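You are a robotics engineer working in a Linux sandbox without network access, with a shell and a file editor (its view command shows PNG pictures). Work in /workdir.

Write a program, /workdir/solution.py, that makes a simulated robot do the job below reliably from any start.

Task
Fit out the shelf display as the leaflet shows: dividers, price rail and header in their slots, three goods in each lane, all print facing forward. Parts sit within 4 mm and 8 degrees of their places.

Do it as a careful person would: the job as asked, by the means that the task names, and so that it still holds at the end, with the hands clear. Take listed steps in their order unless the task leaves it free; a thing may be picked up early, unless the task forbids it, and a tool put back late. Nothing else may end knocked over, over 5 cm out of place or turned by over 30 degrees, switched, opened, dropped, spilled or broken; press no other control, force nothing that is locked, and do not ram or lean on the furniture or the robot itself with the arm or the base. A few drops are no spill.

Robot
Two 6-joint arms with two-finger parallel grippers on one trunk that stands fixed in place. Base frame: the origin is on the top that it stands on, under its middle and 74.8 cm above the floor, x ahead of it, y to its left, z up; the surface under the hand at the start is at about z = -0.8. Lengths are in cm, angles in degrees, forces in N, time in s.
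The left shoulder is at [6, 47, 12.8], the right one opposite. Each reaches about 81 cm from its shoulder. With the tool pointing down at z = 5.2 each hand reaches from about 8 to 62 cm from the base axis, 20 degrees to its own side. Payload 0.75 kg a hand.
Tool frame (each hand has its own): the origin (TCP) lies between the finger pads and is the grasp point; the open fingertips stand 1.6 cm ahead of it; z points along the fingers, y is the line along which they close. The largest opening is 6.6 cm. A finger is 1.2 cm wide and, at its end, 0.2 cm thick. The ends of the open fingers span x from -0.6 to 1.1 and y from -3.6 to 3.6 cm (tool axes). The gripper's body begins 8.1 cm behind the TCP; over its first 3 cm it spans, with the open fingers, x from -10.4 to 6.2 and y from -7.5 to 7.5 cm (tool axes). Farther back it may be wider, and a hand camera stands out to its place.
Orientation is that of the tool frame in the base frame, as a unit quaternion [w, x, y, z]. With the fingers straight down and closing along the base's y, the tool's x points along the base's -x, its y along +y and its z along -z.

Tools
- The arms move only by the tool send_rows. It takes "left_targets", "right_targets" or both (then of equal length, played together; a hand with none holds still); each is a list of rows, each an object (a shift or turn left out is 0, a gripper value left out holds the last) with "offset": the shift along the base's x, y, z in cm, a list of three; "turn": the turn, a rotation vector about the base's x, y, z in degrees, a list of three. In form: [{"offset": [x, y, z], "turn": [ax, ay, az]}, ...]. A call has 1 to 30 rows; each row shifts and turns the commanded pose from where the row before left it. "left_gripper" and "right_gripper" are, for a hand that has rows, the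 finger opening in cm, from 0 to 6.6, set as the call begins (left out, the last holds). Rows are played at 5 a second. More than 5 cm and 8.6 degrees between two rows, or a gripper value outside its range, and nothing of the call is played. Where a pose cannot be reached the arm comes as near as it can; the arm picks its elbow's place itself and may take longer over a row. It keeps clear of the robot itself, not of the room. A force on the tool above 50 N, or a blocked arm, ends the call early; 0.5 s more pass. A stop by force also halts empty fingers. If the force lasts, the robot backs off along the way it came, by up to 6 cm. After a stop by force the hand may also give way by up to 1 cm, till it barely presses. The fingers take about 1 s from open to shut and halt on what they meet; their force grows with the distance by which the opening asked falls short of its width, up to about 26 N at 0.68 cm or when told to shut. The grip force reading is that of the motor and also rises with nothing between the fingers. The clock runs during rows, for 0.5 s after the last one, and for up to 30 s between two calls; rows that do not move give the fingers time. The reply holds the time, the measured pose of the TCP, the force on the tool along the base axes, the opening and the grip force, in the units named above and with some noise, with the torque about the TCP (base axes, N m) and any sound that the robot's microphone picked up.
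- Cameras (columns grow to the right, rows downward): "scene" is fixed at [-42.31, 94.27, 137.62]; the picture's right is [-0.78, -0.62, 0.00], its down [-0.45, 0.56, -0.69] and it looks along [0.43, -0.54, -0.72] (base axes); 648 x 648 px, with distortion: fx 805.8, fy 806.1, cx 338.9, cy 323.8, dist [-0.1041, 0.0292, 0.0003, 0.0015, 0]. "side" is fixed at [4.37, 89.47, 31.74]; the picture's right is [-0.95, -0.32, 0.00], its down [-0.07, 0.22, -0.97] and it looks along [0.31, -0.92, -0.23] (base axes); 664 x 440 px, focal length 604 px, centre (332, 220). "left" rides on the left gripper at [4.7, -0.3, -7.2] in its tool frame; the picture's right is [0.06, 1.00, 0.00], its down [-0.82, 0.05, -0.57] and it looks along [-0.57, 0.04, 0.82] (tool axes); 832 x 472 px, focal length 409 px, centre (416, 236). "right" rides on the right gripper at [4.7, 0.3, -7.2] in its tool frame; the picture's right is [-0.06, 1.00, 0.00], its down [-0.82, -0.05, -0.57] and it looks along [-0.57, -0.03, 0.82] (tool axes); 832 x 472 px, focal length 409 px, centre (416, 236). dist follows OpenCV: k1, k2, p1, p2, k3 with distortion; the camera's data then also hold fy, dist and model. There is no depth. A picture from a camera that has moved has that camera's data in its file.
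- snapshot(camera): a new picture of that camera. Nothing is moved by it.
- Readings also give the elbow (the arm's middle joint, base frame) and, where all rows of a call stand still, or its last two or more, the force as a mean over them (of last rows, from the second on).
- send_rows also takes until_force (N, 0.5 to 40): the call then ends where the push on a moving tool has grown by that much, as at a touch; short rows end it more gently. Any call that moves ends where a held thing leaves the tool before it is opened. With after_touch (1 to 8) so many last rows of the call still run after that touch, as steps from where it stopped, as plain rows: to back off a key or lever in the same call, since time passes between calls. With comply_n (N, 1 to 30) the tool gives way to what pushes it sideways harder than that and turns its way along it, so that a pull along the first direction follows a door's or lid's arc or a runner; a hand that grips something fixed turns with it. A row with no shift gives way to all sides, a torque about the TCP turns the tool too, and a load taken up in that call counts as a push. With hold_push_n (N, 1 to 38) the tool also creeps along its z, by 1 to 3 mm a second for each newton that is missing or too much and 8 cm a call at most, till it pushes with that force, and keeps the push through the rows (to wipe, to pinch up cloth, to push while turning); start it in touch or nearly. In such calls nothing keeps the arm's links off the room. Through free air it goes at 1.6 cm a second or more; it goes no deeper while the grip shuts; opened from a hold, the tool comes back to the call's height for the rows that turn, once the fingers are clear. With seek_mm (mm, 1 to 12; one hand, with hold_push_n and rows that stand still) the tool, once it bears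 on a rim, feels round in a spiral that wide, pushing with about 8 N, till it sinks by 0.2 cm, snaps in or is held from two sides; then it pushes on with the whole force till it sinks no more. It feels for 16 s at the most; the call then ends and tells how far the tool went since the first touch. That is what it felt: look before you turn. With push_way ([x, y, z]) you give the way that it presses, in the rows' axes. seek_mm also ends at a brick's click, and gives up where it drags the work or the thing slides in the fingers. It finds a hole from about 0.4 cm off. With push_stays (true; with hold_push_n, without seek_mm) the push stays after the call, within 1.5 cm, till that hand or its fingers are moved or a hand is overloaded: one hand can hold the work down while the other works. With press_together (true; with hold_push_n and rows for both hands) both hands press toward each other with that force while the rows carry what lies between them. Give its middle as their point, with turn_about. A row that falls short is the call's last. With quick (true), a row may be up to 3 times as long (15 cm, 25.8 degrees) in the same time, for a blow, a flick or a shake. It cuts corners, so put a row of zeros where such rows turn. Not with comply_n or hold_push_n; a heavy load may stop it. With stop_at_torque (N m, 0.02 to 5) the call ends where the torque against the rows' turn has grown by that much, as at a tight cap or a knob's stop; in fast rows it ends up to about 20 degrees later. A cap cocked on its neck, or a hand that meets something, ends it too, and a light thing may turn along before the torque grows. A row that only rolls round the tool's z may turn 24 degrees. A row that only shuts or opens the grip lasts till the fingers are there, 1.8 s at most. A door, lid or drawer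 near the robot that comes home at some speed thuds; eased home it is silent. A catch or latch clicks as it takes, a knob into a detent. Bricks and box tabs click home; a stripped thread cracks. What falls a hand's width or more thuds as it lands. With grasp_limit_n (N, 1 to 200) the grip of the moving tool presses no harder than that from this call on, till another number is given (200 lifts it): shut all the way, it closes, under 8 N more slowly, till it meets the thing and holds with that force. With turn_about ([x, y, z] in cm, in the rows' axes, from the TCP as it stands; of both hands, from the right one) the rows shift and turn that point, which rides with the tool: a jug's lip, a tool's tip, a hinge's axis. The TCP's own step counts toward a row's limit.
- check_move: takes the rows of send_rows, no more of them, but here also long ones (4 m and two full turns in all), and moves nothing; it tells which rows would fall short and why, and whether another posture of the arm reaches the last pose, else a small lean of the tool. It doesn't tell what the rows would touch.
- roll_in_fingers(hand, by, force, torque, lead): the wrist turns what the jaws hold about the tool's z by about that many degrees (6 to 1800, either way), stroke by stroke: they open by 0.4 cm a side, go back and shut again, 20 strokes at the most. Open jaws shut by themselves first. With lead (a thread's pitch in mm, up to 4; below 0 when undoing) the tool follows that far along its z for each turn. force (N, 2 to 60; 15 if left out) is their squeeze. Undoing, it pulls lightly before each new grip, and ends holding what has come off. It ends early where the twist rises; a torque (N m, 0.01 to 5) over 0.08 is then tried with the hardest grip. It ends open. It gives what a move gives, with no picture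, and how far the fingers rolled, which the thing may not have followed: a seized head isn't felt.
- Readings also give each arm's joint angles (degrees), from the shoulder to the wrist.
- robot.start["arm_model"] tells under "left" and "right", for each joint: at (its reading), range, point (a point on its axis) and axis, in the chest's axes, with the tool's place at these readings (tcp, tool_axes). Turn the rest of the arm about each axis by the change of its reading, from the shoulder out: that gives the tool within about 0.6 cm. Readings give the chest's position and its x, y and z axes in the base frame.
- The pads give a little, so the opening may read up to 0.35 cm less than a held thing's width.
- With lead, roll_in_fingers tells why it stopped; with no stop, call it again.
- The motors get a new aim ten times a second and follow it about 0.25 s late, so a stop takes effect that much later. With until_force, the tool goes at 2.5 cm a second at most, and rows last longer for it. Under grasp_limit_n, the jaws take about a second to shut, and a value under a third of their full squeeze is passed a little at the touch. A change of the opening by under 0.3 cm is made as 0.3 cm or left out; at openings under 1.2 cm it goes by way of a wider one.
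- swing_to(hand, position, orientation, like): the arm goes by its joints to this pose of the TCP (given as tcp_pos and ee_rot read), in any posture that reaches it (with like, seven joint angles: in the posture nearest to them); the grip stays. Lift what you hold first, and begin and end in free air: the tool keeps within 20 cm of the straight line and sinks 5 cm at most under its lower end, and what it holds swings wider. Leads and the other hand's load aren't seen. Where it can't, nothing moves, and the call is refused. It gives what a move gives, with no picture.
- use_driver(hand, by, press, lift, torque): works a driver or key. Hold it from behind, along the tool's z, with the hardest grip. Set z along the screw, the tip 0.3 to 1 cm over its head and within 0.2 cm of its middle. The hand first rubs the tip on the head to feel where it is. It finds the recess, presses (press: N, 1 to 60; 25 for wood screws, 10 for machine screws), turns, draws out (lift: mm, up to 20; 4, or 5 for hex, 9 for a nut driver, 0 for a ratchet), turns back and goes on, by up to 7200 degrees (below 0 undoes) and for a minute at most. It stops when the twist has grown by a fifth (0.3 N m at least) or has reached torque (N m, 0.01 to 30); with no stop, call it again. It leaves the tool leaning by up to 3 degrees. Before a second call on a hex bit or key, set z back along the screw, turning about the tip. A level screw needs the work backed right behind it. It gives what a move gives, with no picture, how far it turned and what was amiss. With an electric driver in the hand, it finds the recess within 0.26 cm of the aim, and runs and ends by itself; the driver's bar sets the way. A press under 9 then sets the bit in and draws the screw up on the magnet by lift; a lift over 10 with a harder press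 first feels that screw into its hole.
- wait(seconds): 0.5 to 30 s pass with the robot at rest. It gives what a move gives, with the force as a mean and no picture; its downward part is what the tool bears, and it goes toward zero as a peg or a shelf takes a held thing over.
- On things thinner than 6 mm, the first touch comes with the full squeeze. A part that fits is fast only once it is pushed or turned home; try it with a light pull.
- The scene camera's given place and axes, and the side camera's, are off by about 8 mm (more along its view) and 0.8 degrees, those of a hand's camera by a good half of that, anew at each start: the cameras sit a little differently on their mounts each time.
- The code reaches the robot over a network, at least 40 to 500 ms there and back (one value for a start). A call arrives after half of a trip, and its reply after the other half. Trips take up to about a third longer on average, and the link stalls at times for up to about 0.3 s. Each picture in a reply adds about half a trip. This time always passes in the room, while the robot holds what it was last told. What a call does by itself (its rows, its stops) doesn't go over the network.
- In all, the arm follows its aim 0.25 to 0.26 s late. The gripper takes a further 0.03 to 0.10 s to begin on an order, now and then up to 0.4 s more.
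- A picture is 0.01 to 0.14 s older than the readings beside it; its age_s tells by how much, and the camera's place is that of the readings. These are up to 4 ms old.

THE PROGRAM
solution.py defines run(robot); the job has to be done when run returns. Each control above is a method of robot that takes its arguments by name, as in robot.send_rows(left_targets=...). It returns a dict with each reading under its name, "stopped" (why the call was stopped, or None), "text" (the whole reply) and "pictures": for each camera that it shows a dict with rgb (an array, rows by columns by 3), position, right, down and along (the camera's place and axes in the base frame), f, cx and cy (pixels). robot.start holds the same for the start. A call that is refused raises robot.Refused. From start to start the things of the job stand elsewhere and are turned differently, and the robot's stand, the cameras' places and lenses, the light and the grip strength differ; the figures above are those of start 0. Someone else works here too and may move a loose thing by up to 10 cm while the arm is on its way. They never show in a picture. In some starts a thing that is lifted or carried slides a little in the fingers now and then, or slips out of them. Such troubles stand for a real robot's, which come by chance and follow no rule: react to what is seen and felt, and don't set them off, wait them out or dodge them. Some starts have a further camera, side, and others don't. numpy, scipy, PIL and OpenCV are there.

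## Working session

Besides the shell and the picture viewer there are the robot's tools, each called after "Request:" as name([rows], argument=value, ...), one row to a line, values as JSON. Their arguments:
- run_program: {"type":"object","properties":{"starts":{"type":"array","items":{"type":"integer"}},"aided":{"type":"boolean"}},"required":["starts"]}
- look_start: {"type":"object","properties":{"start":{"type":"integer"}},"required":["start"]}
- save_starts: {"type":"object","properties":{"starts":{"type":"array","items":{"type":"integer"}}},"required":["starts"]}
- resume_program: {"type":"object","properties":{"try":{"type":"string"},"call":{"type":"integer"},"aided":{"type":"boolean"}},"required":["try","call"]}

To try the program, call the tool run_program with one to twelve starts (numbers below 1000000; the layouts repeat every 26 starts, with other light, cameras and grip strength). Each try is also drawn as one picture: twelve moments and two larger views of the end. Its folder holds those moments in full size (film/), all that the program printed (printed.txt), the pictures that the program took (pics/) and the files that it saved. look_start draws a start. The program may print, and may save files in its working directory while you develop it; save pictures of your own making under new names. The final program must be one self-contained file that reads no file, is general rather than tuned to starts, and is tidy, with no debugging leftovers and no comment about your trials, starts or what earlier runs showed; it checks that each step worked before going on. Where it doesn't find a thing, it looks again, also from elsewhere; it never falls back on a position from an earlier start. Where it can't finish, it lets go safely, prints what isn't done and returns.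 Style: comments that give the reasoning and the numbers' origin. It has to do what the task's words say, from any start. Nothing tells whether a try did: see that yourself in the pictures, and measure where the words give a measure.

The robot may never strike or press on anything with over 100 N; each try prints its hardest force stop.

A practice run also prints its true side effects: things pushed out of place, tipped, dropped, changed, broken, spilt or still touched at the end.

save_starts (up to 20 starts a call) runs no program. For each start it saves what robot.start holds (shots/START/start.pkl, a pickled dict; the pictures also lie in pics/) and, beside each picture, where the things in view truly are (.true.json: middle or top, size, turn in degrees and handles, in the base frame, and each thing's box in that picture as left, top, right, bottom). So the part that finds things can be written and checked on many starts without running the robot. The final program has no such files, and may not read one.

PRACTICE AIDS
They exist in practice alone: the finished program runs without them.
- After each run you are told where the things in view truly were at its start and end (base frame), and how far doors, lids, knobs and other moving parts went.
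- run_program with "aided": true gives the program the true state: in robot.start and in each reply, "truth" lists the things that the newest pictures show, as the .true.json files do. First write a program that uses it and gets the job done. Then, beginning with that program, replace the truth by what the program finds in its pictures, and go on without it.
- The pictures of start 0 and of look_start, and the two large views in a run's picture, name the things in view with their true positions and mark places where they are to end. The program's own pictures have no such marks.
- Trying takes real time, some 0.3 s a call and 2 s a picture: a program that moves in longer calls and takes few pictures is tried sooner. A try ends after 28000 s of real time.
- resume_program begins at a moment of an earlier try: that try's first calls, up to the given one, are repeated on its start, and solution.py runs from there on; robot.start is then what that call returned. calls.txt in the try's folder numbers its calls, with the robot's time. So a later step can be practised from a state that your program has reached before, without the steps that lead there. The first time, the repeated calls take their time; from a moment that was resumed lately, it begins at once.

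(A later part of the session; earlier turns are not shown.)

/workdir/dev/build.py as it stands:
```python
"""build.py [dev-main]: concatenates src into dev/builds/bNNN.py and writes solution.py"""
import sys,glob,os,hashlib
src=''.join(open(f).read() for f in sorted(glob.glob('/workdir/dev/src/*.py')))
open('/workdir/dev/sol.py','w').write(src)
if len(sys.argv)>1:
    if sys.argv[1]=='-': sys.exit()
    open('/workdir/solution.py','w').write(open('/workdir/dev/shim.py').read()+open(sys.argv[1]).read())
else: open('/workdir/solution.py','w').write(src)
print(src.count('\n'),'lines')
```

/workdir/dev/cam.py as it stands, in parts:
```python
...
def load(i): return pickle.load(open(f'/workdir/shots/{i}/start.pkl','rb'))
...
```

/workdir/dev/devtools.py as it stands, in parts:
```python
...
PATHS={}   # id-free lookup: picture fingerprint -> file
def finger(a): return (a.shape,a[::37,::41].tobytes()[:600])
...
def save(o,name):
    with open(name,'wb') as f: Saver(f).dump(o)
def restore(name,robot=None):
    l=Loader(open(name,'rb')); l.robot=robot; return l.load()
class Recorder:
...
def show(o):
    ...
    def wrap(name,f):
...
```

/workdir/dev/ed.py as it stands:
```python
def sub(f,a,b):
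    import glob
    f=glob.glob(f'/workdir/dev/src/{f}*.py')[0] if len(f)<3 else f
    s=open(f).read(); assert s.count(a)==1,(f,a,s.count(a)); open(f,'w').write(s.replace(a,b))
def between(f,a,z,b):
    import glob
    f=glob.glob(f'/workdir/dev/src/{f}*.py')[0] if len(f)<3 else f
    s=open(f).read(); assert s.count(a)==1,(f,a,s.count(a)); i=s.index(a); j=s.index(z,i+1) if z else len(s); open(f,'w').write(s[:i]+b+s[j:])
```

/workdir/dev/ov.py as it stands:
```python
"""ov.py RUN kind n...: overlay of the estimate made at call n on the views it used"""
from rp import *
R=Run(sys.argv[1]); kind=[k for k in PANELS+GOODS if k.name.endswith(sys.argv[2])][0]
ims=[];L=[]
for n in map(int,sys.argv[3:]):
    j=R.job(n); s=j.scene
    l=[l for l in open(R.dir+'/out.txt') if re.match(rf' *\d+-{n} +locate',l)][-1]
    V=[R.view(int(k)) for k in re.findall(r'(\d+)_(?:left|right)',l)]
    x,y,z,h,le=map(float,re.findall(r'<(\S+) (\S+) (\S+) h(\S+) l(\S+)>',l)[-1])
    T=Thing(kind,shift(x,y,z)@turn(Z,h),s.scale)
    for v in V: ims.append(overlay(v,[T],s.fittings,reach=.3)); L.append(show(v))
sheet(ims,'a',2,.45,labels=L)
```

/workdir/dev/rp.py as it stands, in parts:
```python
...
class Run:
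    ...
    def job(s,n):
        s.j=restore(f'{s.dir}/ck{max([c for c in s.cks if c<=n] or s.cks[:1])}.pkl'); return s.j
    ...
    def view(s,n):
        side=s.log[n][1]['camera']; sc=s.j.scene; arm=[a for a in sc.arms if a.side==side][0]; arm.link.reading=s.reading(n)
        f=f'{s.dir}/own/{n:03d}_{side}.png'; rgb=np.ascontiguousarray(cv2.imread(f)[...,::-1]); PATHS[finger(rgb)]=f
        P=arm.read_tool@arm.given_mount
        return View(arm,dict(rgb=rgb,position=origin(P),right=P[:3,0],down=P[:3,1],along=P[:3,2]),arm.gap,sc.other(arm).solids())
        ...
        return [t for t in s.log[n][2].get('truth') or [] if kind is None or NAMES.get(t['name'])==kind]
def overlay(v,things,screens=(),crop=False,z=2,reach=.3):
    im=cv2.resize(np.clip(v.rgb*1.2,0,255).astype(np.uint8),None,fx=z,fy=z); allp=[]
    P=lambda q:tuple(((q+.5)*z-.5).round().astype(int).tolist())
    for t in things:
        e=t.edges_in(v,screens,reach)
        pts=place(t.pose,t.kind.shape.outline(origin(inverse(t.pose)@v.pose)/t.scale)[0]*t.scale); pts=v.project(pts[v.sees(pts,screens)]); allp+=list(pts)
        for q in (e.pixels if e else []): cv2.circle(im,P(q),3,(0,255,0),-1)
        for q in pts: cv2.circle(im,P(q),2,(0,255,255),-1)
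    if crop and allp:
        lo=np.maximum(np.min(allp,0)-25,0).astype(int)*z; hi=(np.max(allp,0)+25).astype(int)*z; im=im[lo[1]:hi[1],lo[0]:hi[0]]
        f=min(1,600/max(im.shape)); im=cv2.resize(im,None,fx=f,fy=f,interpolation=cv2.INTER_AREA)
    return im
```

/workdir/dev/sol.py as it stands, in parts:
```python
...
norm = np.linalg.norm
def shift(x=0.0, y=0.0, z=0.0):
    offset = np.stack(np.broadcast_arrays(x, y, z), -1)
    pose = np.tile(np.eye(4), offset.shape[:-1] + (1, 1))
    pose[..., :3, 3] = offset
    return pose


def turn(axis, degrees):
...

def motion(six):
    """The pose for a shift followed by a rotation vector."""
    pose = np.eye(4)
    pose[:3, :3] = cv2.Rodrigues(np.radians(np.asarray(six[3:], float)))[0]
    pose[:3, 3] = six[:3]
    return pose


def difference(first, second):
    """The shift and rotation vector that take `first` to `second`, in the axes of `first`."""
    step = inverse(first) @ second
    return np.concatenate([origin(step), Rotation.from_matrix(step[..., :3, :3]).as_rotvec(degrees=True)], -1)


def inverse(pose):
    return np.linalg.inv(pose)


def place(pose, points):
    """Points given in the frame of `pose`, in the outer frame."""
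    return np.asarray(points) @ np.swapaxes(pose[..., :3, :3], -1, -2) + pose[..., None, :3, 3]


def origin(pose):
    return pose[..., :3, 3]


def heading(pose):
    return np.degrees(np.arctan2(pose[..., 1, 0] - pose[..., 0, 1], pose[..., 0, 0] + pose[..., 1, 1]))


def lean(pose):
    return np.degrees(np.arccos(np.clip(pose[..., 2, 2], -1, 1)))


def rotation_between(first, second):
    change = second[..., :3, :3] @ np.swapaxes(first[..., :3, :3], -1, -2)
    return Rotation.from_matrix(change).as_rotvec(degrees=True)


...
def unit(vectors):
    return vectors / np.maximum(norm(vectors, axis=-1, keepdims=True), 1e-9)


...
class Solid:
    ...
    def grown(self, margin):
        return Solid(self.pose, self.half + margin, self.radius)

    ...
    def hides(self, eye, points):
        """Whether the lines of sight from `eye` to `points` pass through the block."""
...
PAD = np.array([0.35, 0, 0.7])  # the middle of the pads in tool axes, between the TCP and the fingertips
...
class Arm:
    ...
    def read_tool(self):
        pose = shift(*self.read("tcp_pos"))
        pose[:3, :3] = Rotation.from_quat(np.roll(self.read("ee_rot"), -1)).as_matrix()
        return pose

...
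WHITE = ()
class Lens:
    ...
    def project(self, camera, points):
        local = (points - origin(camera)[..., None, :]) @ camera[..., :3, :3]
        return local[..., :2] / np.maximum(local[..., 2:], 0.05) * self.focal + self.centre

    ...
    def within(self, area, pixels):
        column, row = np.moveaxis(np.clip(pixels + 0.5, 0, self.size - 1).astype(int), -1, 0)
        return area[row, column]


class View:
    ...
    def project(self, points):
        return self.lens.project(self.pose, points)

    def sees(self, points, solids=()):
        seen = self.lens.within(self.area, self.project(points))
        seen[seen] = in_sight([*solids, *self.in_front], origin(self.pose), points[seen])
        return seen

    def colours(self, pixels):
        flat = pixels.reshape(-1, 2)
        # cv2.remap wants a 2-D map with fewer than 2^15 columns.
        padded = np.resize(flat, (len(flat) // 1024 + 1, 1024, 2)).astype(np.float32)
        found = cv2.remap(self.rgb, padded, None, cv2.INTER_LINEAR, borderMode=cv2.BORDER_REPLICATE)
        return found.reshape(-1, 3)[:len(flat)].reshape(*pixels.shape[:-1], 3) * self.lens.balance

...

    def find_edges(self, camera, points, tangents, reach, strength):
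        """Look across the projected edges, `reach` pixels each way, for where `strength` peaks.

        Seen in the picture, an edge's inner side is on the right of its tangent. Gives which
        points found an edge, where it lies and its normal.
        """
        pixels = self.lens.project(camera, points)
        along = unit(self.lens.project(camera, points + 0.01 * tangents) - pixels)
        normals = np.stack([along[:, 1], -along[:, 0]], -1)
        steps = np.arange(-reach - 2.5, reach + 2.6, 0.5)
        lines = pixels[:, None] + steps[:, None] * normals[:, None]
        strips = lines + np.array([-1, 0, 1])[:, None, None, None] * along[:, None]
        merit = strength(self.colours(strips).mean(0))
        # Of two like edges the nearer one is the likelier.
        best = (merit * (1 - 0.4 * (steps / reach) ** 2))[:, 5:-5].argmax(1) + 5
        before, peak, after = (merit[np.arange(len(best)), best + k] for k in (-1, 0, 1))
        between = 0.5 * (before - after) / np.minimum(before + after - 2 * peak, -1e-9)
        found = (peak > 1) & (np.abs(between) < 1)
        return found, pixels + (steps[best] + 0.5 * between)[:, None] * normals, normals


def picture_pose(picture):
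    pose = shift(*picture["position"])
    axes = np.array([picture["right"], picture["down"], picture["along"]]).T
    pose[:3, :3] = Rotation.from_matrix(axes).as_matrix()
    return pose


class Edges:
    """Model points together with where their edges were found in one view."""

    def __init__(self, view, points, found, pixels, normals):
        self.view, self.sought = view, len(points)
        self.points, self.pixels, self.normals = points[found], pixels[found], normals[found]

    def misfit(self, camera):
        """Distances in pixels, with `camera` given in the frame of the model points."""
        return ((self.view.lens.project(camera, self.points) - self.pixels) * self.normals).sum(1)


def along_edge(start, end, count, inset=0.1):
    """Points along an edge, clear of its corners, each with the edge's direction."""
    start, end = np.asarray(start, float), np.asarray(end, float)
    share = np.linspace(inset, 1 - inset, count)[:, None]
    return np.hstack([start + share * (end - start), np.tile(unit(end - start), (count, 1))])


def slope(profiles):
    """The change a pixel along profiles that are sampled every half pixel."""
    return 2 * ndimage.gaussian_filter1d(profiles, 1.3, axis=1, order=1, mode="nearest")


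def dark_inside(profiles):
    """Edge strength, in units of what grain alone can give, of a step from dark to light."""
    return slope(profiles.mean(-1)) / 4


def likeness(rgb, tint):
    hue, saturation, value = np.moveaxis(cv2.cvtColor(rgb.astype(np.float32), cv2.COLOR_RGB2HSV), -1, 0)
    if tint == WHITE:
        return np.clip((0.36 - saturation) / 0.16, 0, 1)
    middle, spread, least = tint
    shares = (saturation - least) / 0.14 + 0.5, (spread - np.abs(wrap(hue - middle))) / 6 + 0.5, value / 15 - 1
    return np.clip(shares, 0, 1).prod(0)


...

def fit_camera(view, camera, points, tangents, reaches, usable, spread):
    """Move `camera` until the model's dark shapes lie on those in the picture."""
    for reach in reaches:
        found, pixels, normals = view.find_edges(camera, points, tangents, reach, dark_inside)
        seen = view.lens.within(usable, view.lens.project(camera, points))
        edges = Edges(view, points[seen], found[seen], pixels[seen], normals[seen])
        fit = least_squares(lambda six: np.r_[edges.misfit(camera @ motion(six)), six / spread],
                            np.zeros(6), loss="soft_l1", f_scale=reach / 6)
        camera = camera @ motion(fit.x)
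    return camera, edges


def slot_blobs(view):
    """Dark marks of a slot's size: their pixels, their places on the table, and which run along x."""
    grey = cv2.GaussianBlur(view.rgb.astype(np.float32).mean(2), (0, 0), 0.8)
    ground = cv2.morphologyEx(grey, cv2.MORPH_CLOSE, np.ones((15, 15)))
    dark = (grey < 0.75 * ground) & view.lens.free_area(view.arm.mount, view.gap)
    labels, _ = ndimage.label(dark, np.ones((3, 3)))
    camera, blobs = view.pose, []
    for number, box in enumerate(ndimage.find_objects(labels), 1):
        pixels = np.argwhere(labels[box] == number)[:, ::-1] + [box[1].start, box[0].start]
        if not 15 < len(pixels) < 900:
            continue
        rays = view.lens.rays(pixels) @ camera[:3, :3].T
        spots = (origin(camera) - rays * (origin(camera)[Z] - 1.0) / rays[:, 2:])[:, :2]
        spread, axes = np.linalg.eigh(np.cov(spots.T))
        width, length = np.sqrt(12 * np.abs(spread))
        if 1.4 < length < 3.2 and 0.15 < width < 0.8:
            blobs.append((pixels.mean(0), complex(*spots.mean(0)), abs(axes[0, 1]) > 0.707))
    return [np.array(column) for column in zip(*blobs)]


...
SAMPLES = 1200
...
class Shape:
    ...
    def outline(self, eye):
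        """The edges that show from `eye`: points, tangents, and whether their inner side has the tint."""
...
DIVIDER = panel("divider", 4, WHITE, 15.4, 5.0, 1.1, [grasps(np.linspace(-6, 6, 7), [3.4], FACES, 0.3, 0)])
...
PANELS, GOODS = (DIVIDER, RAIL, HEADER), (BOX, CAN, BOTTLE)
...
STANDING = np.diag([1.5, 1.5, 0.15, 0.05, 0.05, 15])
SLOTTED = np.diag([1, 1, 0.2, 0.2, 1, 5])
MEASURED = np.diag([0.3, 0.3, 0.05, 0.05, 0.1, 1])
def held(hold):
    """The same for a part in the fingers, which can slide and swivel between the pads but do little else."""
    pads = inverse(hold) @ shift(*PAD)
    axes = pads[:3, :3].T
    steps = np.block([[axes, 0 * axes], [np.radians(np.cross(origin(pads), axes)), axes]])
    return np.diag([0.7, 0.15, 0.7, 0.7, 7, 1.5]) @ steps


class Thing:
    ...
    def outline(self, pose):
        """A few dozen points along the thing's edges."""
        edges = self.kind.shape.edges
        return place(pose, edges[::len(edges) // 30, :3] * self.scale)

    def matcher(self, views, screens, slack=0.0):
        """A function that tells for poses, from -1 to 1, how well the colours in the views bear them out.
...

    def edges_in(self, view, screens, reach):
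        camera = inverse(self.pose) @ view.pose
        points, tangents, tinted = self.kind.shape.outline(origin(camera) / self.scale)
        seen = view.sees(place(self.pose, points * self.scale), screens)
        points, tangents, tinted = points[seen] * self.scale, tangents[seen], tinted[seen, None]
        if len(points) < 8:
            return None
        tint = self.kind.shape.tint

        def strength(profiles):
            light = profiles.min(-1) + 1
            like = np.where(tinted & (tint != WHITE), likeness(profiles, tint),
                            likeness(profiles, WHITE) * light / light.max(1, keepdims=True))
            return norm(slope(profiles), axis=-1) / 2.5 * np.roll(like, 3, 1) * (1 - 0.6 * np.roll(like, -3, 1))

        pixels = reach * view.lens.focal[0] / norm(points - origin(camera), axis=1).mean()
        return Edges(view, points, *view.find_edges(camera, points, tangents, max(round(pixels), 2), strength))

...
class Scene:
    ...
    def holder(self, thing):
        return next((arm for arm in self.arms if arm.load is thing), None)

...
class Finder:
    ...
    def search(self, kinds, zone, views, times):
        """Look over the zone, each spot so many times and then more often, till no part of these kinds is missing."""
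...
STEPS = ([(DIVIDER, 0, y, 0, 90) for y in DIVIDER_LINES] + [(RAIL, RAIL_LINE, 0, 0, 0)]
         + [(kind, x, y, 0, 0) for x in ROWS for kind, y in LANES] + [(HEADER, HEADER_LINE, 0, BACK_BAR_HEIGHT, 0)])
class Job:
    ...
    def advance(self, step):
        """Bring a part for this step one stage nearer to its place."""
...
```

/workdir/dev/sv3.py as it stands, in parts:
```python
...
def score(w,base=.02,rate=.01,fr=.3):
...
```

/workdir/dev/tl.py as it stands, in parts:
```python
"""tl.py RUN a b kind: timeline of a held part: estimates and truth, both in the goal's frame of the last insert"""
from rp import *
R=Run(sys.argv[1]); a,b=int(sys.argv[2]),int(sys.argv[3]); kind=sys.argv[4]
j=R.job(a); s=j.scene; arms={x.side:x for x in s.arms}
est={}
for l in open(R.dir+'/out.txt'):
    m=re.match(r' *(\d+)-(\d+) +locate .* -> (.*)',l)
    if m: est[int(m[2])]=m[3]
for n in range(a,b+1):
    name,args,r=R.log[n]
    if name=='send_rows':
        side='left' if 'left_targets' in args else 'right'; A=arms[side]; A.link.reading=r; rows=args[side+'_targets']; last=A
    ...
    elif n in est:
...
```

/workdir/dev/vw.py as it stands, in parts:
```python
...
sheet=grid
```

```bash
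cd /workdir/dev; python tl.py 022_start21 222 234 divider all | cut -c1-150; python ov.py 022_start9 rail 296; cp ../view/a.png ../view/b.png; python ov.py 022_start7 rail 421; python -c "
import cv2,numpy as np
cv2.imwrite('/workdir/view/a.png',np.vstack([cv2.imread('/workdir/view/b.png'),cv2.imread('/workdir/view/a.png')]))"; grep -E "locate price" ../runs/022_start9/out.txt | sed -n 2,9p | cut -c1-170
```

```text
222 EST [0.575,0.575] <37.78 -2.71 3.23 h85.1 l0.3>  TRUE [37.9, -2.6, 5.4] 85.0 2 [2.3, 8.6]
223 l d [-0.75  0.69 -1.18] <37.14 -2.19 6.57 h169.2 l147.1> F [ 3 -6 -1] 0.2 
224 l d [ 1.    0.04 -1.37] <37.56 -2.13 6.30 h169.5 l147.2> F [-2  6  1] 0.2 
225 l d [-0.36  0.18 -1.68] <37.57 -2.21 5.15 h169.5 l147.3> F [-1 -1  1] 0.2 
226 l d [-0.12 -0.8  -0.4 ] <37.63 -2.42 4.85 h170.0 l147.0> F [-5  8  6] 0.2 
228 EST [0.639,0.639] <37.85 -2.45 0.87 h84.8 l0.4>  TRUE [37.9, -2.3, 3.0] 85.0 0 [-0.2, 6.2]
229 l d [0.26 0.29 1.15] <37.61 -2.34 4.89 h170.3 l147.4> F [-3  4 -1] 0.2 
230 l d [0. 0. 0.] <37.71 -2.42 4.95 h170.0 l147.0> F [-1  2 -1] 1.6 
231 l d [0.07 0.02 5.31] <37.68 -2.48 9.06 h169.3 l147.1> F [ 1  0 -2] 1.6 
232 l d [-0.18  0.33  7.26] <37.72 -2.39 17.71 h170.2 l147.2> F [-2  6 -2] 1.6 
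233 r d [-2.75 -4.21 -2.32] <41.59 -20.09 19.74 h163.2 l152.6> F [5 2 2] 6.59 
 250-250    locate price rail<38.83 30.26 1.61 h3.9 l1.3> [246_left,250_left] #(6, 6) [35] -> [0.440,0.440] <38.93 29.30 1.45 h4.0 l1.8> 
 261-261    locate price rail<38.93 29.30 1.45 h4.0 l1.8> [258_left,261_left] #(6, 6) [35] -> [0.718,0.718] <38.82 29.44 1.83 h3.7 l1.6> 
 265-265     locate price rail<38.82 29.44 1.83 h3.7 l1.6> [265_left] #(6, 6) [35] -> [0.355,0.355] <38.83 29.22 1.83 h3.5 l1.6> 
 279-279     locate price rail<27.21 -3.80 23.10 h1.5 l14.1> [277_left,279_right] #(6, 6) [35] -> [0.664,0.664] <27.23 -4.33 22.80 h1.1 l14.4> 
 282-282     locate price rail<27.23 -4.33 22.80 h1.1 l14.4> [282_right] #(6, 6) [35] -> [0.444,0.444] <27.24 -4.04 22.87 h1.3 l14.4> 
 296-296      locate price rail<25.07 -0.34 4.65 h4.2 l0.4> [295_left,296_right] #(6, 6) [35] -> [0.538,0.538] <25.09 -0.96 4.56 h4.0 l0.7> 
 304-304     locate price rail<25.63 -0.75 3.65 h3.7 l0.3> [303_left,304_right] #(6, 6) [35] -> [0.577,0.577] <25.65 -0.75 3.61 h3.7 l1.0> 
 311-311     locate price rail<25.61 -0.59 3.78 h3.7 l0.6> [310_left,311_right] #(6, 6) [35] -> [0.552,0.552] <25.63 -0.63 3.79 h3.7 l0.6> 
```

View /workdir/view/a.png

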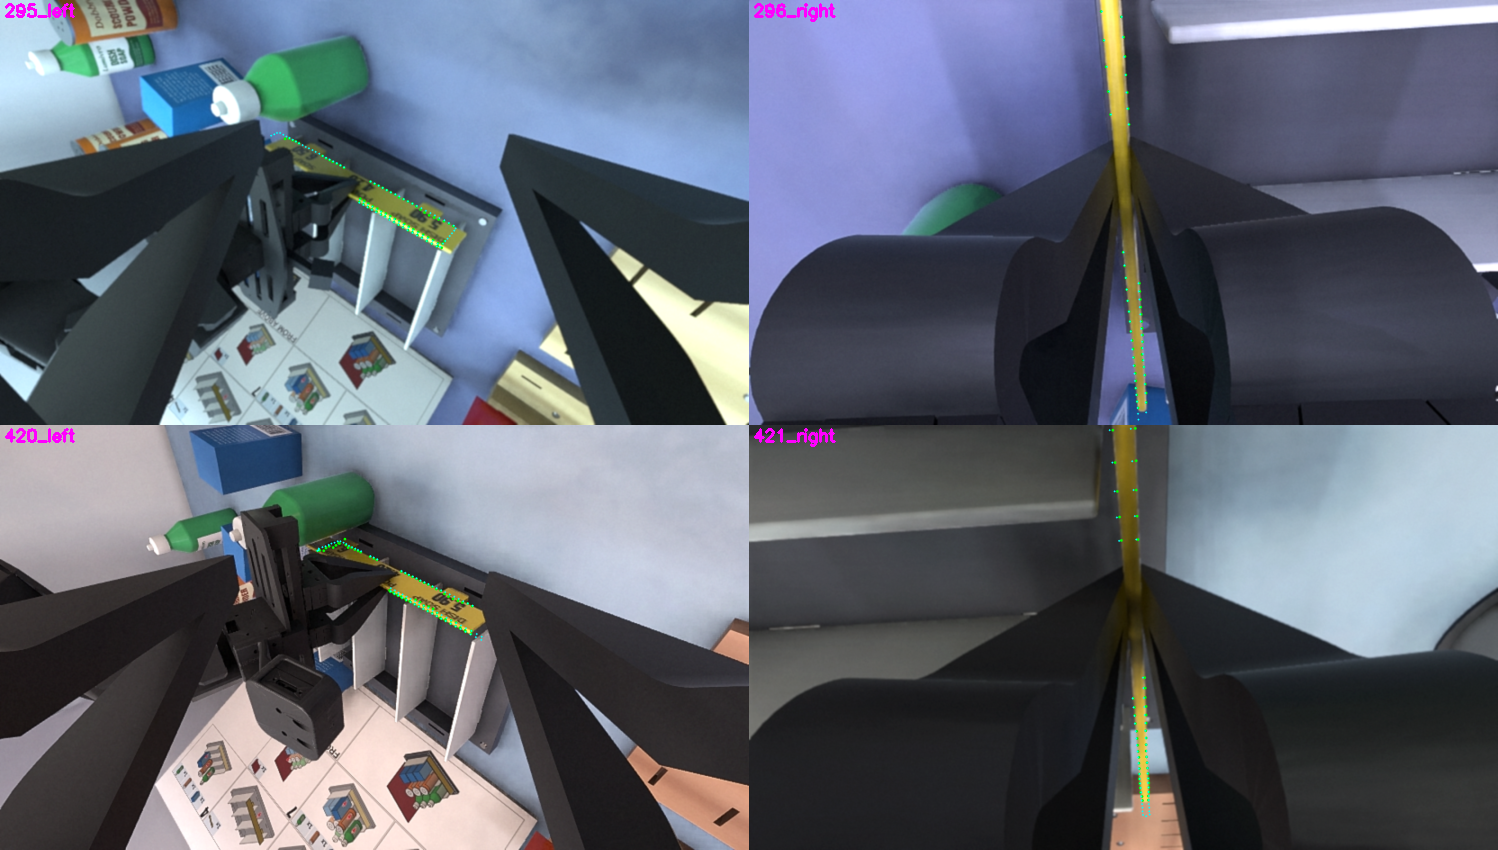

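```bash
cd /workdir/dev; ls ../runs/022_start21/pics | head -12; cat ../runs/022_start21/pics/$(ls ../runs/022_start21/pics | grep json | sed -n 8p); echo; df -h /workdir | tail -1; diff <(cat src/*.py) sol.py && echo same; python - <<'EOF'
import pickle
log=pickle.load(open('/workdir/runs/022_start21/log.pkl','rb'))
print([ (n,list(r.keys())) for n,name,a,r in log if name=='snapshot'][0])
EOF
```

```text
000_left.json
000_left.png
000_right.json
000_right.png
000_scene.json
000_scene.png
000_side.json
000_side.png
004_left.json
004_left.png
007_left.json
007_left.png
{"position": [31.82, -25.06, 34.66], "right": [-0.9866, 0.05, -0.1553], "down": [-0.046, 0.8281, 0.5588], "along": [0.1565, 0.5584, -0.8147], "f": 408.6, "cx": 416.0, "cy": 236.0, "age_s": 0.1}
/dev/vda        252G  2.8G   79G   4% /
same
(4, ['stopped', 'text', 'taken', 'truth'])
```

```bash
cd /workdir/dev; cp sol.py sol022.py; cat > harvest.py <<'EOF'
"""harvest.py RUN...: replay runs and collect all Thing.locate calls with the truth"""
from rp import *
import json,copy
class Diverged(BaseException): pass
class Fake:
    Refused=ValueError
    def __init__(s,R):
        s.R=R; s.n=0
        J=sorted((f for f in glob.glob(R.dir+'/pics/*.json') if not os.path.basename(f).startswith('000') and 'true' not in f),key=lambda f:int(os.path.basename(f).split('_')[0]))
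        S=[n for n in R.log if R.log[n][0]=='snapshot']; s.J=dict(zip(S,J)) if len(S)==len(J) else None
        if not s.J: print('count',len(S),len(J))
    def __getattr__(s,name):
        if name.startswith('__'): raise AttributeError
        def g(**a):
            s.n+=1
            if s.n not in s.R.log: raise Diverged
            nm,args,r=s.R.log[s.n]
            if nm!=name or set(a)!=set(args) or a.get('camera')!=args.get('camera'): raise Diverged
            if name=='snapshot':
                side=a['camera']; f=f'{s.R.dir}/own/{s.n:03d}_{side}.png'; rgb=np.ascontiguousarray(cv2.imread(f)[...,::-1]); PATHS[finger(rgb)]=f
                if s.J: p=json.load(open(s.J[s.n]))
                else:
                    arm=[x for x in s.job.scene.arms if x.side==side][0]; P=arm.read_tool@arm.given_mount; p=dict(position=origin(P),right=P[:3,0],down=P[:3,1],along=P[:3,2])
                return dict(r,pictures={side:dict(p,rgb=rgb)})
            return r
        return g
orig=Thing.locate
for run in sys.argv[1:]:
    R=Run(run); F=Fake(R); cases={}
    def spy(self,views,spread,screens,spins=(0,)):
        prior=self.pose; r=orig(self,views,spread,screens,spins)
        T=[t for v in views for t in R.truth(int(show(v).split('_')[0]),self.kind.name)]
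        fr=sys._getframe(1); who=fr.f_code.co_name; who=fr.f_back.f_code.co_name if who=='locate' else who
        h=F.job.scene.holder(self)
        if T: cases[(F.n,len(views),who)]=dict(run=run,n=F.n,who=who,kind=self.kind,scale=self.scale,prior=prior,views=list(views),spread=spread,screens=screens,spins=spins,old=self.pose,merit=r,
            truth=min(T,key=lambda t:norm(np.array(t['centre'][:2])-origin(self.pose)[:2])),tool=h and h.tool,holder=h and h.side,display=F.job.scene.display)
        return r
    Thing.locate=spy
    starts=[int(l.split()[1]) for l in open(R.dir+'/out.txt') if l.startswith('CK')]
    for c in starts:
        F.job=j=restore(f'{R.dir}/ck{c}.pkl'); j.scene.arms[0].link.robot=F; F.n=c
        try: j.advance([s for s in STEPS if s not in j.done][0])
        except Diverged: print(run,c,'diverged at',F.n)
        except Setback: pass
        j.scene.arms[0].link.robot=None; j.scene.arms[0].link.reading=None
    for c in cases.values():
        for v in c['views']: v.__dict__.pop('area',None)
    save(list(cases.values()),R.dir+'/cases.pkl'); print(run,len(cases))
EOF
(python harvest.py 022_start21 022_start0 022_start3 > h1.txt 2>&1 &  python harvest.py 022_start9 022_start7 022_start17 > h2.txt 2>&1; wait); cat h1.txt h2.txt
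```

```text
022_start21 125
022_start0 3
022_start3 33
022_start9 71
022_start7 55
022_start17 36
```

```bash
cd /workdir/dev; python - <<'EOF'
from ed import *
between('d','    def find_edges(','def picture_pose','''    def cross_sections(self, camera, points, tangents, reach):
        """Colours every half pixel across the projected edges, `reach` pixels each way; also their pixels and normals.

        Seen in the picture, an edge's inner side is on the right of its tangent; it comes first.
        """
        pixels = self.lens.project(camera, points)
        along = unit(self.lens.project(camera, points + 0.01 * tangents) - pixels)
        normals = np.stack([along[:, 1], -along[:, 0]], -1)
        lines = pixels[:, None] + np.arange(-reach, reach + 0.1, 0.5)[:, None] * normals[:, None]
        strips = lines + np.array([-1, 0, 1])[:, None, None, None] * along[:, None]
        return self.colours(strips).mean(0), pixels, normals


''')
between('d','class Edges:','def along_edge','')
between('d','def dark_inside','def likeness','')
between('e','def fit_camera','def slot_blobs','''class Edges:
    """Model points together with where, within `reach` pixels, a view shows a step from dark to light."""

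    def __init__(self, view, camera, points, tangents, reach):
        profiles, pixels, normals = view.cross_sections(camera, points, tangents, reach + 2.5)
        rise = slope(profiles.mean(-1))
        steps = np.linspace(-1, 1, rise.shape[1]) * (reach + 2.5)
        best = (rise * (1 - 0.4 * (steps / reach) ** 2))[:, 5:-5].argmax(1) + 5  # of two like edges, the nearer one
        before, peak, after = (rise[np.arange(len(best)), best + k] for k in (-1, 0, 1))
        between = 0.5 * (before - after) / np.minimum(before + after - 2 * peak, -1e-9)
        found = (peak > 4) & (np.abs(between) < 1)  # grain alone gives up to 4 grey levels a pixel
        pixels += (steps[best] + 0.5 * between)[:, None] * normals
        self.view, self.sought = view, len(points)
        self.points, self.pixels, self.normals = points[found], pixels[found], normals[found]

    def misfit(self, camera):
        """Distances in pixels, with `camera` given in the frame of the model points."""
        return ((self.view.lens.project(camera, self.points) - self.pixels) * self.normals).sum(1)


def fit_camera(view, camera, points, tangents, reaches, usable, spread):
    """Move `camera` until the model's dark shapes lie on those in the picture."""
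    for reach in reaches:
        seen = view.lens.within(usable, view.lens.project(camera, points))
        edges = Edges(view, camera, points[seen], tangents[seen], reach)
        fit = least_squares(lambda six: np.r_[edges.misfit(camera @ motion(six)), six / spread],
                            np.zeros(6), loss="soft_l1", f_scale=reach / 6)
        camera = camera @ motion(fit.x)
    return camera, edges


''')
between('f','    def edges_in(',None,'''    def edge_merits(self, view, spread, screens, reach):
        """How much the view looks like the thing's border at each half pixel across its edges, `reach` cm each way,
        and by how many half pixels each row of `spread` moves the edges."""
        camera, tint = inverse(self.pose) @ view.pose, self.kind.shape.tint
        points, tangents, tinted = self.kind.shape.outline(origin(camera) / self.scale)
        seen = view.sees(place(self.pose, points * self.scale), screens)
        points, tangents, tinted = points[seen] * self.scale, tangents[seen], tinted[seen, None]
        if len(points) < 8:
            return None
        reach *= view.lens.focal[0] / norm(points - origin(camera), axis=1).mean()
        profiles, pixels, normals = view.cross_sections(camera, points, tangents, round(reach) + 3)
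        light = profiles.min(-1) + 1
        like = np.where(tinted & (tint != WHITE), likeness(profiles, tint),
                        likeness(profiles, WHITE) * light / ndimage.maximum_filter1d(light, P['lw']))
        # A border is a change of colour, well above the grain, with the thing's colour on its inner side only.
        merit = norm(slope(profiles), axis=-1) * np.roll(like, 3, 1) * (1 - P['out'] * np.roll(like, -3, 1))
        peaks = merit / (merit + P['sat']) * (merit == ndimage.maximum_filter1d(merit, 3))
        # Each is widened to what the camera's own pose may be off by.
        merit = np.max([np.roll(peaks, k, 1) * np.exp(-(k / P['blur'])**2) for k in range(-8, 9)], 0)
        merit[:, :6] = merit[:, -6:] = 0
        moved = view.lens.project(motion(-1e-3 * spread) @ camera, points)
        return merit, 2e3 * ((moved - pixels) * normals).sum(-1)

    def fit(self, views, spread, screens):
        """Move the thing's edges onto those in the views. Gives how well they agree, from 0 to 1."""
        prior, step, agreement = self.pose, np.zeros(6), 0.0
        for reach, width in P['passes']:
            found = [each for view in views if (each := self.edge_merits(view, spread, screens, reach))]

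            def merits(steps):
                return [merit[np.arange(len(merit)), np.clip((steps - step) @ slopes + merit.shape[1] / 2, 0, merit.shape[1] - 1).astype(int)]
                        for merit, slopes in found]

            if found:
                # Neighbouring points err alike, so a view counts for little more with many of them than with few.
                best = climb(lambda steps: sum(P['w'] * each.sum(-1) / (each.shape[-1] + P['n0']) for each in merits(steps))
                             - (steps**2).sum(-1) / 2, step, width)
                agreement, step = np.concatenate(merits(best)).mean(), best
                self.pose = prior @ motion(step @ spread)
        return agreement

    def locate(self, views, spread, screens, spins=(0,)):
        """Find the pose from a rough one, trying it spun by each of the angles.

        Gives how well edges and colours fit, from 0 to 1, and by how much that beats the best pose that faces another way.
        """
        views = sorted(views, key=lambda view: -view.sees(self.points(), screens).mean()
                       / norm(origin(view.pose) - origin(self.pose)))[:6]
        screens = [solid for solid in screens
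                   if any(solid.grown(2).hides(origin(view.pose), self.points()).any() for view in views)]
        match = self.matcher(views, screens)
        trials = []
        for self.pose in self.pose @ turn(Z, np.array(spins)):
            agreement = self.fit(views, spread, screens)
            trials.append(((agreement + 2 * match(self.pose, SAMPLES)) / 3, self.pose))
        merit, self.pose = max(trials, key=lambda trial: trial[0])
        return merit, merit - max([0] + [other for other, pose in trials if norm(rotation_between(pose, self.pose)) > 20])


def climb(score, start, width):
    """The six numbers near `start` that score highest, by differential evolution."""
    random = np.random.default_rng(0)
    trials = np.vstack([start, start + width * random.normal(size=(300, 6)) * random.uniform(0, 1.3, (300, 1))])
    for _ in range(P['gen']):
        best = trials[np.argsort(-score(trials))[:P['el']]]
        first, second, third = random.choice(best, (3, P['pop']))
        leaps = width * random.normal(size=first.shape) * (random.uniform(size=first.shape) < 0.1)
        trials = np.vstack([best, first + 0.5 * (second - third) + leaps])
    return best[0]


P = dict(lw=15, out=0.6, sat=4, blur=5, passes=((1.8, 1), (0.5, 0.2)), w=40, n0=40, gen=14, el=16, pop=120)
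''')
between('a','def motion(','def difference','''def motion(six):
    """The pose for a shift followed by a rotation vector."""
    pose = shift(*six[..., :3].T)
    pose[..., :3, :3] = Rotation.from_rotvec(six[..., 3:], degrees=True).as_matrix()
    return pose


''')
sub('f','np.diag([0.7, 0.15, 0.7, 0.7, 7, 1.5])','np.diag([0.6, 0.06, 0.6, 0.4, 6, 0.4])')
EOF
python build.py -
cat > ev.py <<'EOF'
"""ev.py [k=v...]: errors of the estimator on the harvested cases"""
import os; os.environ['OPENBLAS_NUM_THREADS']='1'
from rp import *
import time,collections
opt=dict(a.split('=',1) for a in sys.argv[1:]); OLD=opt.pop('old',0); V=float(opt.pop('v',99)); only=opt.pop('only',''); kick=float(opt.pop('kick',0))
for k,v in opt.items(): sol.P[k]=eval(v)
def centre(c,P): return place(P,[[0,0,(c['kind'].bottom+c['kind'].height)/2*c['scale']]])[0]
def flat(hold):
    n=hold[:3,0]; t=np.array([0,np.sign(n[1]),0]); pad=shift(*PAD); H=pad@motion(np.r_[0,0,0,np.degrees(np.cross(n,t))])@inverse(pad)@hold; H[1,3]=0; return H
E=collections.defaultdict(list); t0=time.process_time(); rng=np.random.default_rng(0)
for f in sorted(glob.glob('/workdir/runs/*/cases.pkl')):
    C=restore(f)
    if len(C)<10: continue
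    A=np.array([centre(c,c['old']) for c in C]); B=np.array([c['truth']['centre'] for c in C])
    G=motion(least_squares(lambda x:(place(motion(x),A)-B).ravel(),np.zeros(6),loss='cauchy',f_scale=.15).x)
    for c in C:
        key=(c['kind'].name,c['who'])
        if c['who']=='discover' or not re.search(only,' '.join(key)) or (c['run']=='022_start9' and c['n']>380): continue
        T=Thing(c['kind'],c['prior'],c['scale']); sp=c['spread']
        if OLD: T.pose=c['old']; m=c['merit']
        else:
            if c['who']=='measure_hold':
                hold=inverse(c['tool'])@T.pose
                if T.kind in PANELS: hold=flat(hold); T.pose=c['tool']@hold
                sp=held(hold)
            elif c['who']=='inspect': sp=STANDING if T.kind in GOODS else SLOTTED
            else: sp=MEASURED
            T.pose=T.pose@motion(kick*rng.normal(size=6)@sp)
            m=T.locate(c['views'],sp,c['screens'],c['spins'])
        P_=G@T.pose; t=c['truth']; e=np.r_[(centre(c,P_)-t['centre'])@P_[:3,:3]*10,wrap(heading(P_)-t['yaw']-90,180 if T.kind is DIVIDER else 360),lean(P_)-t['tilt'],m[0],m[1]]
        E[key].append(e)
        if norm(e[:3])>V or abs(e[3])>V*(1 if T.kind in GOODS else .5) or abs(e[4])>V*.7: print(c['run'][4:],c['n'],*key,e.round(1)[:5],np.round(m,2))
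for k,e in sorted(E.items()):
    e=np.array(e); print('%-24s'%' '.join(k),'%3d'%len(e),'rms',np.sqrt((e[:,:5]**2).mean(0)).round(1),'max',np.abs(e[:,:5]).max(0).round(1),'merit',np.quantile(e[:,5],[0,.5]).round(2),'lead',e[:,6].min().round(3))
print('time',round(time.process_time()-t0))
EOF
python ev.py old=1; python ev.py v=3.5
```

```text
bottle inspect             6 rms [0.6 0.3 0.6 1.3 0.3] max [0.9 0.5 1.1 2.  0.3] merit [0.41 0.56] lead 0.09
bottle last_look           3 rms [0.2 0.2 0.9 0.8 0.3] max [0.3 0.3 1.2 1.2 0.3] merit [0.29 0.3 ] lead 0.287
bottle measure_hold        6 rms [0.5 0.3 0.8 0.7 0.5] max [0.8 0.5 1.5 0.9 0.9] merit [0.21 0.41] lead 0.212
box inspect                7 rms [0.6 0.9 0.6 0.5 0.2] max [1.5 2.3 1.1 0.9 0.3] merit [0.6  0.69] lead 0.053
box last_look              4 rms [0.8 1.  0.7 0.5 0.2] max [1.4 1.9 1.  0.9 0.2] merit [0.61 0.64] lead 0.613
box measure_hold           6 rms [0.8 0.6 0.8 1.1 0.8] max [1.5 1.1 1.2 2.  1.2] merit [0.43 0.5 ] lead 0.435
can inspect                8 rms [0.4 0.3 0.5 8.9 0.2] max [ 0.8  0.5  0.6 24.9  0.3] merit [0.38 0.47] lead 0.014
can last_look              3 rms [0.4 0.5 0.3 0.4 0.2] max [0.6 0.7 0.4 0.6 0.2] merit [0.11 0.33] lead 0.109
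can measure_hold           6 rms [0.7 0.2 1.6 1.1 1.9] max [1.  0.5 3.8 1.8 4.5] merit [0.19 0.39] lead 0.192
divider inspect           43 rms [0.8 0.8 1.2 0.3 0.5] max [3.3 1.8 4.6 1.  1.3] merit [0.65 0.88] lead 0.655
divider last_look         30 rms [0.7 2.  1.3 0.4 0.5] max [1.7 5.  4.5 0.7 1.3] merit [0.4  0.81] lead 0.399
divider measure_hold      95 rms [0.8 5.6 1.  1.4 0.9] max [ 2.5 22.6  2.6  3.8  2.2] merit [0.12 0.56] lead 0.125
header inspect             2 rms [3.7 2.6 8.4 0.5 1.3] max [ 5.2  3.2 11.9  0.6  1.5] merit [0.54 0.65] lead 0.544
header last_look           3 rms [1.4 3.4 7.  1.4 1.1] max [ 2.4  5.5 12.1  2.4  1.5] merit [0.14 0.35] lead 0.144
header measure_hold       23 rms [2.  1.1 4.  0.9 0.6] max [ 5.3  4.3 17.4  2.3  1.7] merit [0.37 0.5 ] lead 0.37
price rail inspect        11 rms [0.4 0.5 1.  0.3 1.6] max [0.8 1.4 2.2 0.5 4.1] merit [0.43 0.71] lead 0.427
price rail last_look       9 rms [0.6 2.2 1.1 0.4 1.5] max [1.1 3.9 2.2 0.6 4.1] merit [0.29 0.44] lead 0.289
price rail measure_hold   23 rms [ 0.9 13.   0.8  0.4  0.6] max [ 1.6 33.2  1.9  0.9  1.5] merit [0.51 0.58] lead 0.507
time 5
start21 216 divider measure_hold [  0.7 -10.2   0.6  -0.3   0.1] [0.39 0.39]
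start21 239 divider inspect [-2.8  0.6 -0.7  1.2 -5.5] [0.8 0.8]
start21 285 divider measure_hold [  0.  -14.   -0.4   0.2  -0.1] [0.46 0.46]
start21 292 divider measure_hold [ -0.6 -14.7  -0.1   0.1  -0.1] [0.46 0.46]
start21 299 divider measure_hold [ -0.5 -21.    0.5   0.7  -0.6] [0.51 0.51]
start21 306 divider measure_hold [ -0.1 -12.8   0.5   0.2  -0.5] [0.43 0.43]
start21 315 divider measure_hold [ -0.  -22.5  -0.1   0.2   0.2] [0.48 0.48]
start21 322 divider measure_hold [ -0.7 -23.6  -0.    0.4  -0.4] [0.47 0.47]
start21 328 divider measure_hold [ -0.6 -22.7   0.3   0.1  -0.3] [0.45 0.45]
start21 350 divider inspect [ 0.6 -4.7  0.4  0.5 -1.8] [0.82 0.82]
start21 391 price rail inspect [-0.6 -1.2  0.4  0.4  2.9] [0.42 0.42]
start21 395 price rail last_look [-0.6 -2.3  1.   0.3  4.1] [0.26 0.26]
start21 552 can inspect [-0.1  0.3  0.4  3.9  0.2] [0.42 0.  ]
start21 871 header last_look [ -2.3   3.2 -11.9   0.4  -1.5] [0.13 0.13]
start21 1012 header measure_hold [  2.    0.8 -16.9   0.7  -0.6] [0.36 0.36]
start21 1015 header measure_hold [ 5.3  1.1 -0.5  0.8  1.4] [0.51 0.51]
start21 1018 header measure_hold [ 3.7 -0.1 -0.7  0.9  1.4] [0.52 0.52]
start3 261 price rail last_look [-0.8 -3.3  1.1 -0.6  0.4] [0.37 0.37]
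start7 68 divider inspect [-1.6  0.5  4.4  0.   0.2] [0.79 0.79]
start7 72 divider last_look [ 0.2 -1.6  4.6 -0.2  0.3] [0.8 0.8]
start7 380 price rail inspect [ 0.  12.4  0.3  0.   1.3] [0.4 0.4]
start7 415 price rail measure_hold [ 1.4  4.6 -0.7  0.1 -0.1] [0.55 0.55]
start7 421 price rail measure_hold [ 1.2  5.1 -0.3 -0.1 -0.5] [0.53 0.53]
start7 428 price rail measure_hold [ 0.4 23.1 -0.3 -0.3 -0.2] [0.51 0.51]
start7 434 price rail measure_hold [ 0.7 21.5 -0.  -0.5 -0.1] [0.51 0.51]
start7 440 price rail measure_hold [ 0.8 17.3 -0.1 -0.3 -0.5] [0.56 0.56]
start7 447 price rail measure_hold [ 0.5 21.2  0.1 -0.1 -0.4] [0.49 0.49]
start7 454 price rail measure_hold [ 0.4 22.3 -0.4 -0.2  0.5] [0.49 0.49]
start9 282 price rail last_look [-0.3 -6.9  0.4 -0.7 -0.6] [0.41 0.41]
start9 304 price rail measure_hold [ 0.3 -9.9  1.1 -0.1 -0. ] [0.53 0.53]
start9 320 price rail measure_hold [  0.7 -10.3   0.9   0.    0.6] [0.53 0.53]
bottle inspect             6 rms [0.5 0.3 0.4 1.  0.2] max [1.1 0.4 0.9 1.6 0.3] merit [0.36 0.52] lead 0.058
bottle last_look           3 rms [0.2 0.2 0.8 0.6 0.3] max [0.3 0.3 1.  0.7 0.3] merit [0.23 0.26] lead 0.234
bottle measure_hold        6 rms [0.5 0.5 0.6 1.1 0.4] max [0.7 0.8 1.4 1.6 0.7] merit [0.16 0.37] lead 0.162
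box inspect                7 rms [0.7 0.9 0.7 0.6 0.2] max [1.6 2.2 1.  0.9 0.3] merit [0.56 0.62] lead 0.031
box last_look              4 rms [0.9 1.  0.8 0.6 0.2] max [1.4 2.  1.1 1.  0.3] merit [0.51 0.58] lead 0.507
box measure_hold           6 rms [0.8 0.5 1.3 0.8 0.7] max [1.5 1.1 1.9 1.7 0.9] merit [0.4  0.45] lead 0.4
can inspect                8 rms [0.4 0.4 0.5 1.8 0.2] max [0.7 0.6 0.7 3.9 0.2] merit [0.32 0.43] lead 0.003
can last_look              3 rms [0.4 0.5 0.3 0.4 0.2] max [0.6 0.8 0.4 0.6 0.2] merit [0.09 0.28] lead 0.089
can measure_hold           6 rms [0.9 0.4 0.3 0.5 0.6] max [1.3 0.6 0.6 0.7 0.8] merit [0.17 0.34] lead 0.172
divider inspect           43 rms [0.9 1.1 1.  0.3 1. ] max [2.8 4.7 4.4 1.2 5.5] merit [0.57 0.83] lead 0.569
divider last_look         30 rms [0.5 1.1 1.3 0.4 0.5] max [1.2 2.4 4.6 0.6 1.3] merit [0.38 0.8 ] lead 0.38
divider measure_hold      95 rms [0.7 5.4 0.8 0.4 0.6] max [ 2.1 23.6  2.2  1.7  2.4] merit [0.19 0.49] lead 0.188
header inspect             2 rms [1.8 1.3 0.4 0.6 1.2] max [2.6 1.8 0.4 0.7 1.6] merit [0.57 0.65] lead 0.571
header last_look           3 rms [1.3 2.2 6.9 0.4 1.1] max [ 2.3  3.2 11.9  0.5  1.5] merit [0.13 0.3 ] lead 0.132
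header measure_hold       23 rms [1.5 0.6 3.6 0.4 0.6] max [ 5.3  1.5 16.9  0.9  1.4] merit [0.36 0.45] lead 0.362
price rail inspect        11 rms [0.4 3.8 0.5 0.3 1.3] max [ 0.7 12.4  1.   0.6  2.9] merit [0.33 0.66] lead 0.332
price rail last_look       9 rms [0.5 2.9 1.1 0.4 1.5] max [0.8 6.9 2.2 0.7 4.1] merit [0.26 0.41] lead 0.264
price rail measure_hold   23 rms [ 0.7 10.4  0.8  0.3  0.4] max [ 1.4 23.1  2.6  0.7  0.6] merit [0.49 0.54] lead 0.485
time 16
```

```bash
cd /workdir/dev; python - <<'EOF'
from ed import *
sub('ev.py',"""        else:
            if c['who']=='measure_hold':""","""        else:
            T.pose=shift(*(place(inverse(G),[c['truth']['centre']])[0]-centre(c,c['old'])))@c['old']
            if c['who']=='measure_hold':""")
sub('ev.py',"np.round(m,2))","np.round(m,2)); ims+=[overlay(v,[T],c['screens'],True) for v in c['views'] if v.gap>1]; L+=[f\"{c['run'][9:]} {c['n']}\"]*(len(ims)-len(L))")
sub('ev.py',"E=collections","ims=[];L=[];E=collections")
sub('ev.py',"print('time'","if ims: sheet(ims[:12],'a',4,1,L)\nprint('time'")
between('rp.py','def overlay',None,'''def overlay(v,things,screens=(),crop=False,z=2,reach=.3):
    im=cv2.resize(np.clip(v.rgb*1.2,0,255).astype(np.uint8),None,fx=z,fy=z); allp=[]
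    P=lambda q:tuple(((q+.5)*z-.5).round().astype(int).tolist())
    for t in things:
        pts=place(t.pose,t.kind.shape.outline(origin(inverse(t.pose)@v.pose)/t.scale)[0]*t.scale); pts=v.project(pts[v.sees(pts,screens)]); allp+=list(pts)
        for q in pts: cv2.circle(im,P(q),2,(0,255,255),-1)
    if crop:
        if allp: lo=np.maximum(np.min(allp,0)-35,0).astype(int)*z; hi=(np.max(allp,0)+35).astype(int)*z; im=im[lo[1]:hi[1],lo[0]:hi[0]]
        f=min(1,400/max(im.shape)); im=cv2.resize(im,None,fx=f,fy=f,interpolation=cv2.INTER_AREA)
    return im
''')
EOF
python ev.py v=3.5 only="divider|rail|header"
```

```text
start21 391 price rail inspect [-0.3  0.2 -0.6  0.4  4.2] [0.44 0.44]
start21 395 price rail last_look [-0.8 -1.9 -0.   0.1  4.1] [0.26 0.26]
start21 871 header last_look [ 2.1 -0.   0.  -2.5 -1.5] [0.15 0.15]
start21 1015 header measure_hold [ 5.2  1.  -0.5  0.8  1.2] [0.51 0.51]
start21 1018 header measure_hold [ 4.1 -0.3 -0.5  1.   1.5] [0.51 0.51]
start7 68 divider inspect [-1.7  0.2  4.2  0.   0.5] [0.79 0.79]
divider inspect           43 rms [0.8 0.8 0.9 0.3 0.5] max [3.  1.8 4.2 0.9 1.2] merit [0.56 0.83] lead 0.56
divider last_look         30 rms [0.5 0.9 0.  0.4 0.5] max [1.2 2.2 0.1 0.7 1.3] merit [0.39 0.82] lead 0.386
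divider measure_hold      95 rms [0.8 0.6 0.8 0.4 0.6] max [2.9 1.8 1.9 1.6 2.4] merit [0.17 0.49] lead 0.173
header inspect             2 rms [0.5 0.9 0.4 0.7 0.9] max [0.5 1.2 0.4 0.7 1. ] merit [0.57 0.65] lead 0.567
header last_look           3 rms [1.2 0.5 0.  1.5 1.1] max [2.1 0.9 0.  2.5 1.5] merit [0.15 0.31] lead 0.147
header measure_hold       23 rms [1.5 0.6 0.6 0.4 0.6] max [5.2 1.4 1.2 1.  1.5] merit [0.4  0.45] lead 0.401
price rail inspect        11 rms [0.4 0.4 0.7 0.3 1.7] max [1.  1.  1.6 0.5 4.2] merit [0.33 0.67] lead 0.335
price rail last_look       9 rms [0.5 1.5 0.  0.3 1.5] max [0.8 3.2 0.1 0.6 4.1] merit [0.26 0.4 ] lead 0.26
price rail measure_hold   23 rms [0.7 1.7 0.8 0.3 0.5] max [1.3 3.2 2.1 0.8 0.8] merit [0.47 0.55] lead 0.468
time 10
```

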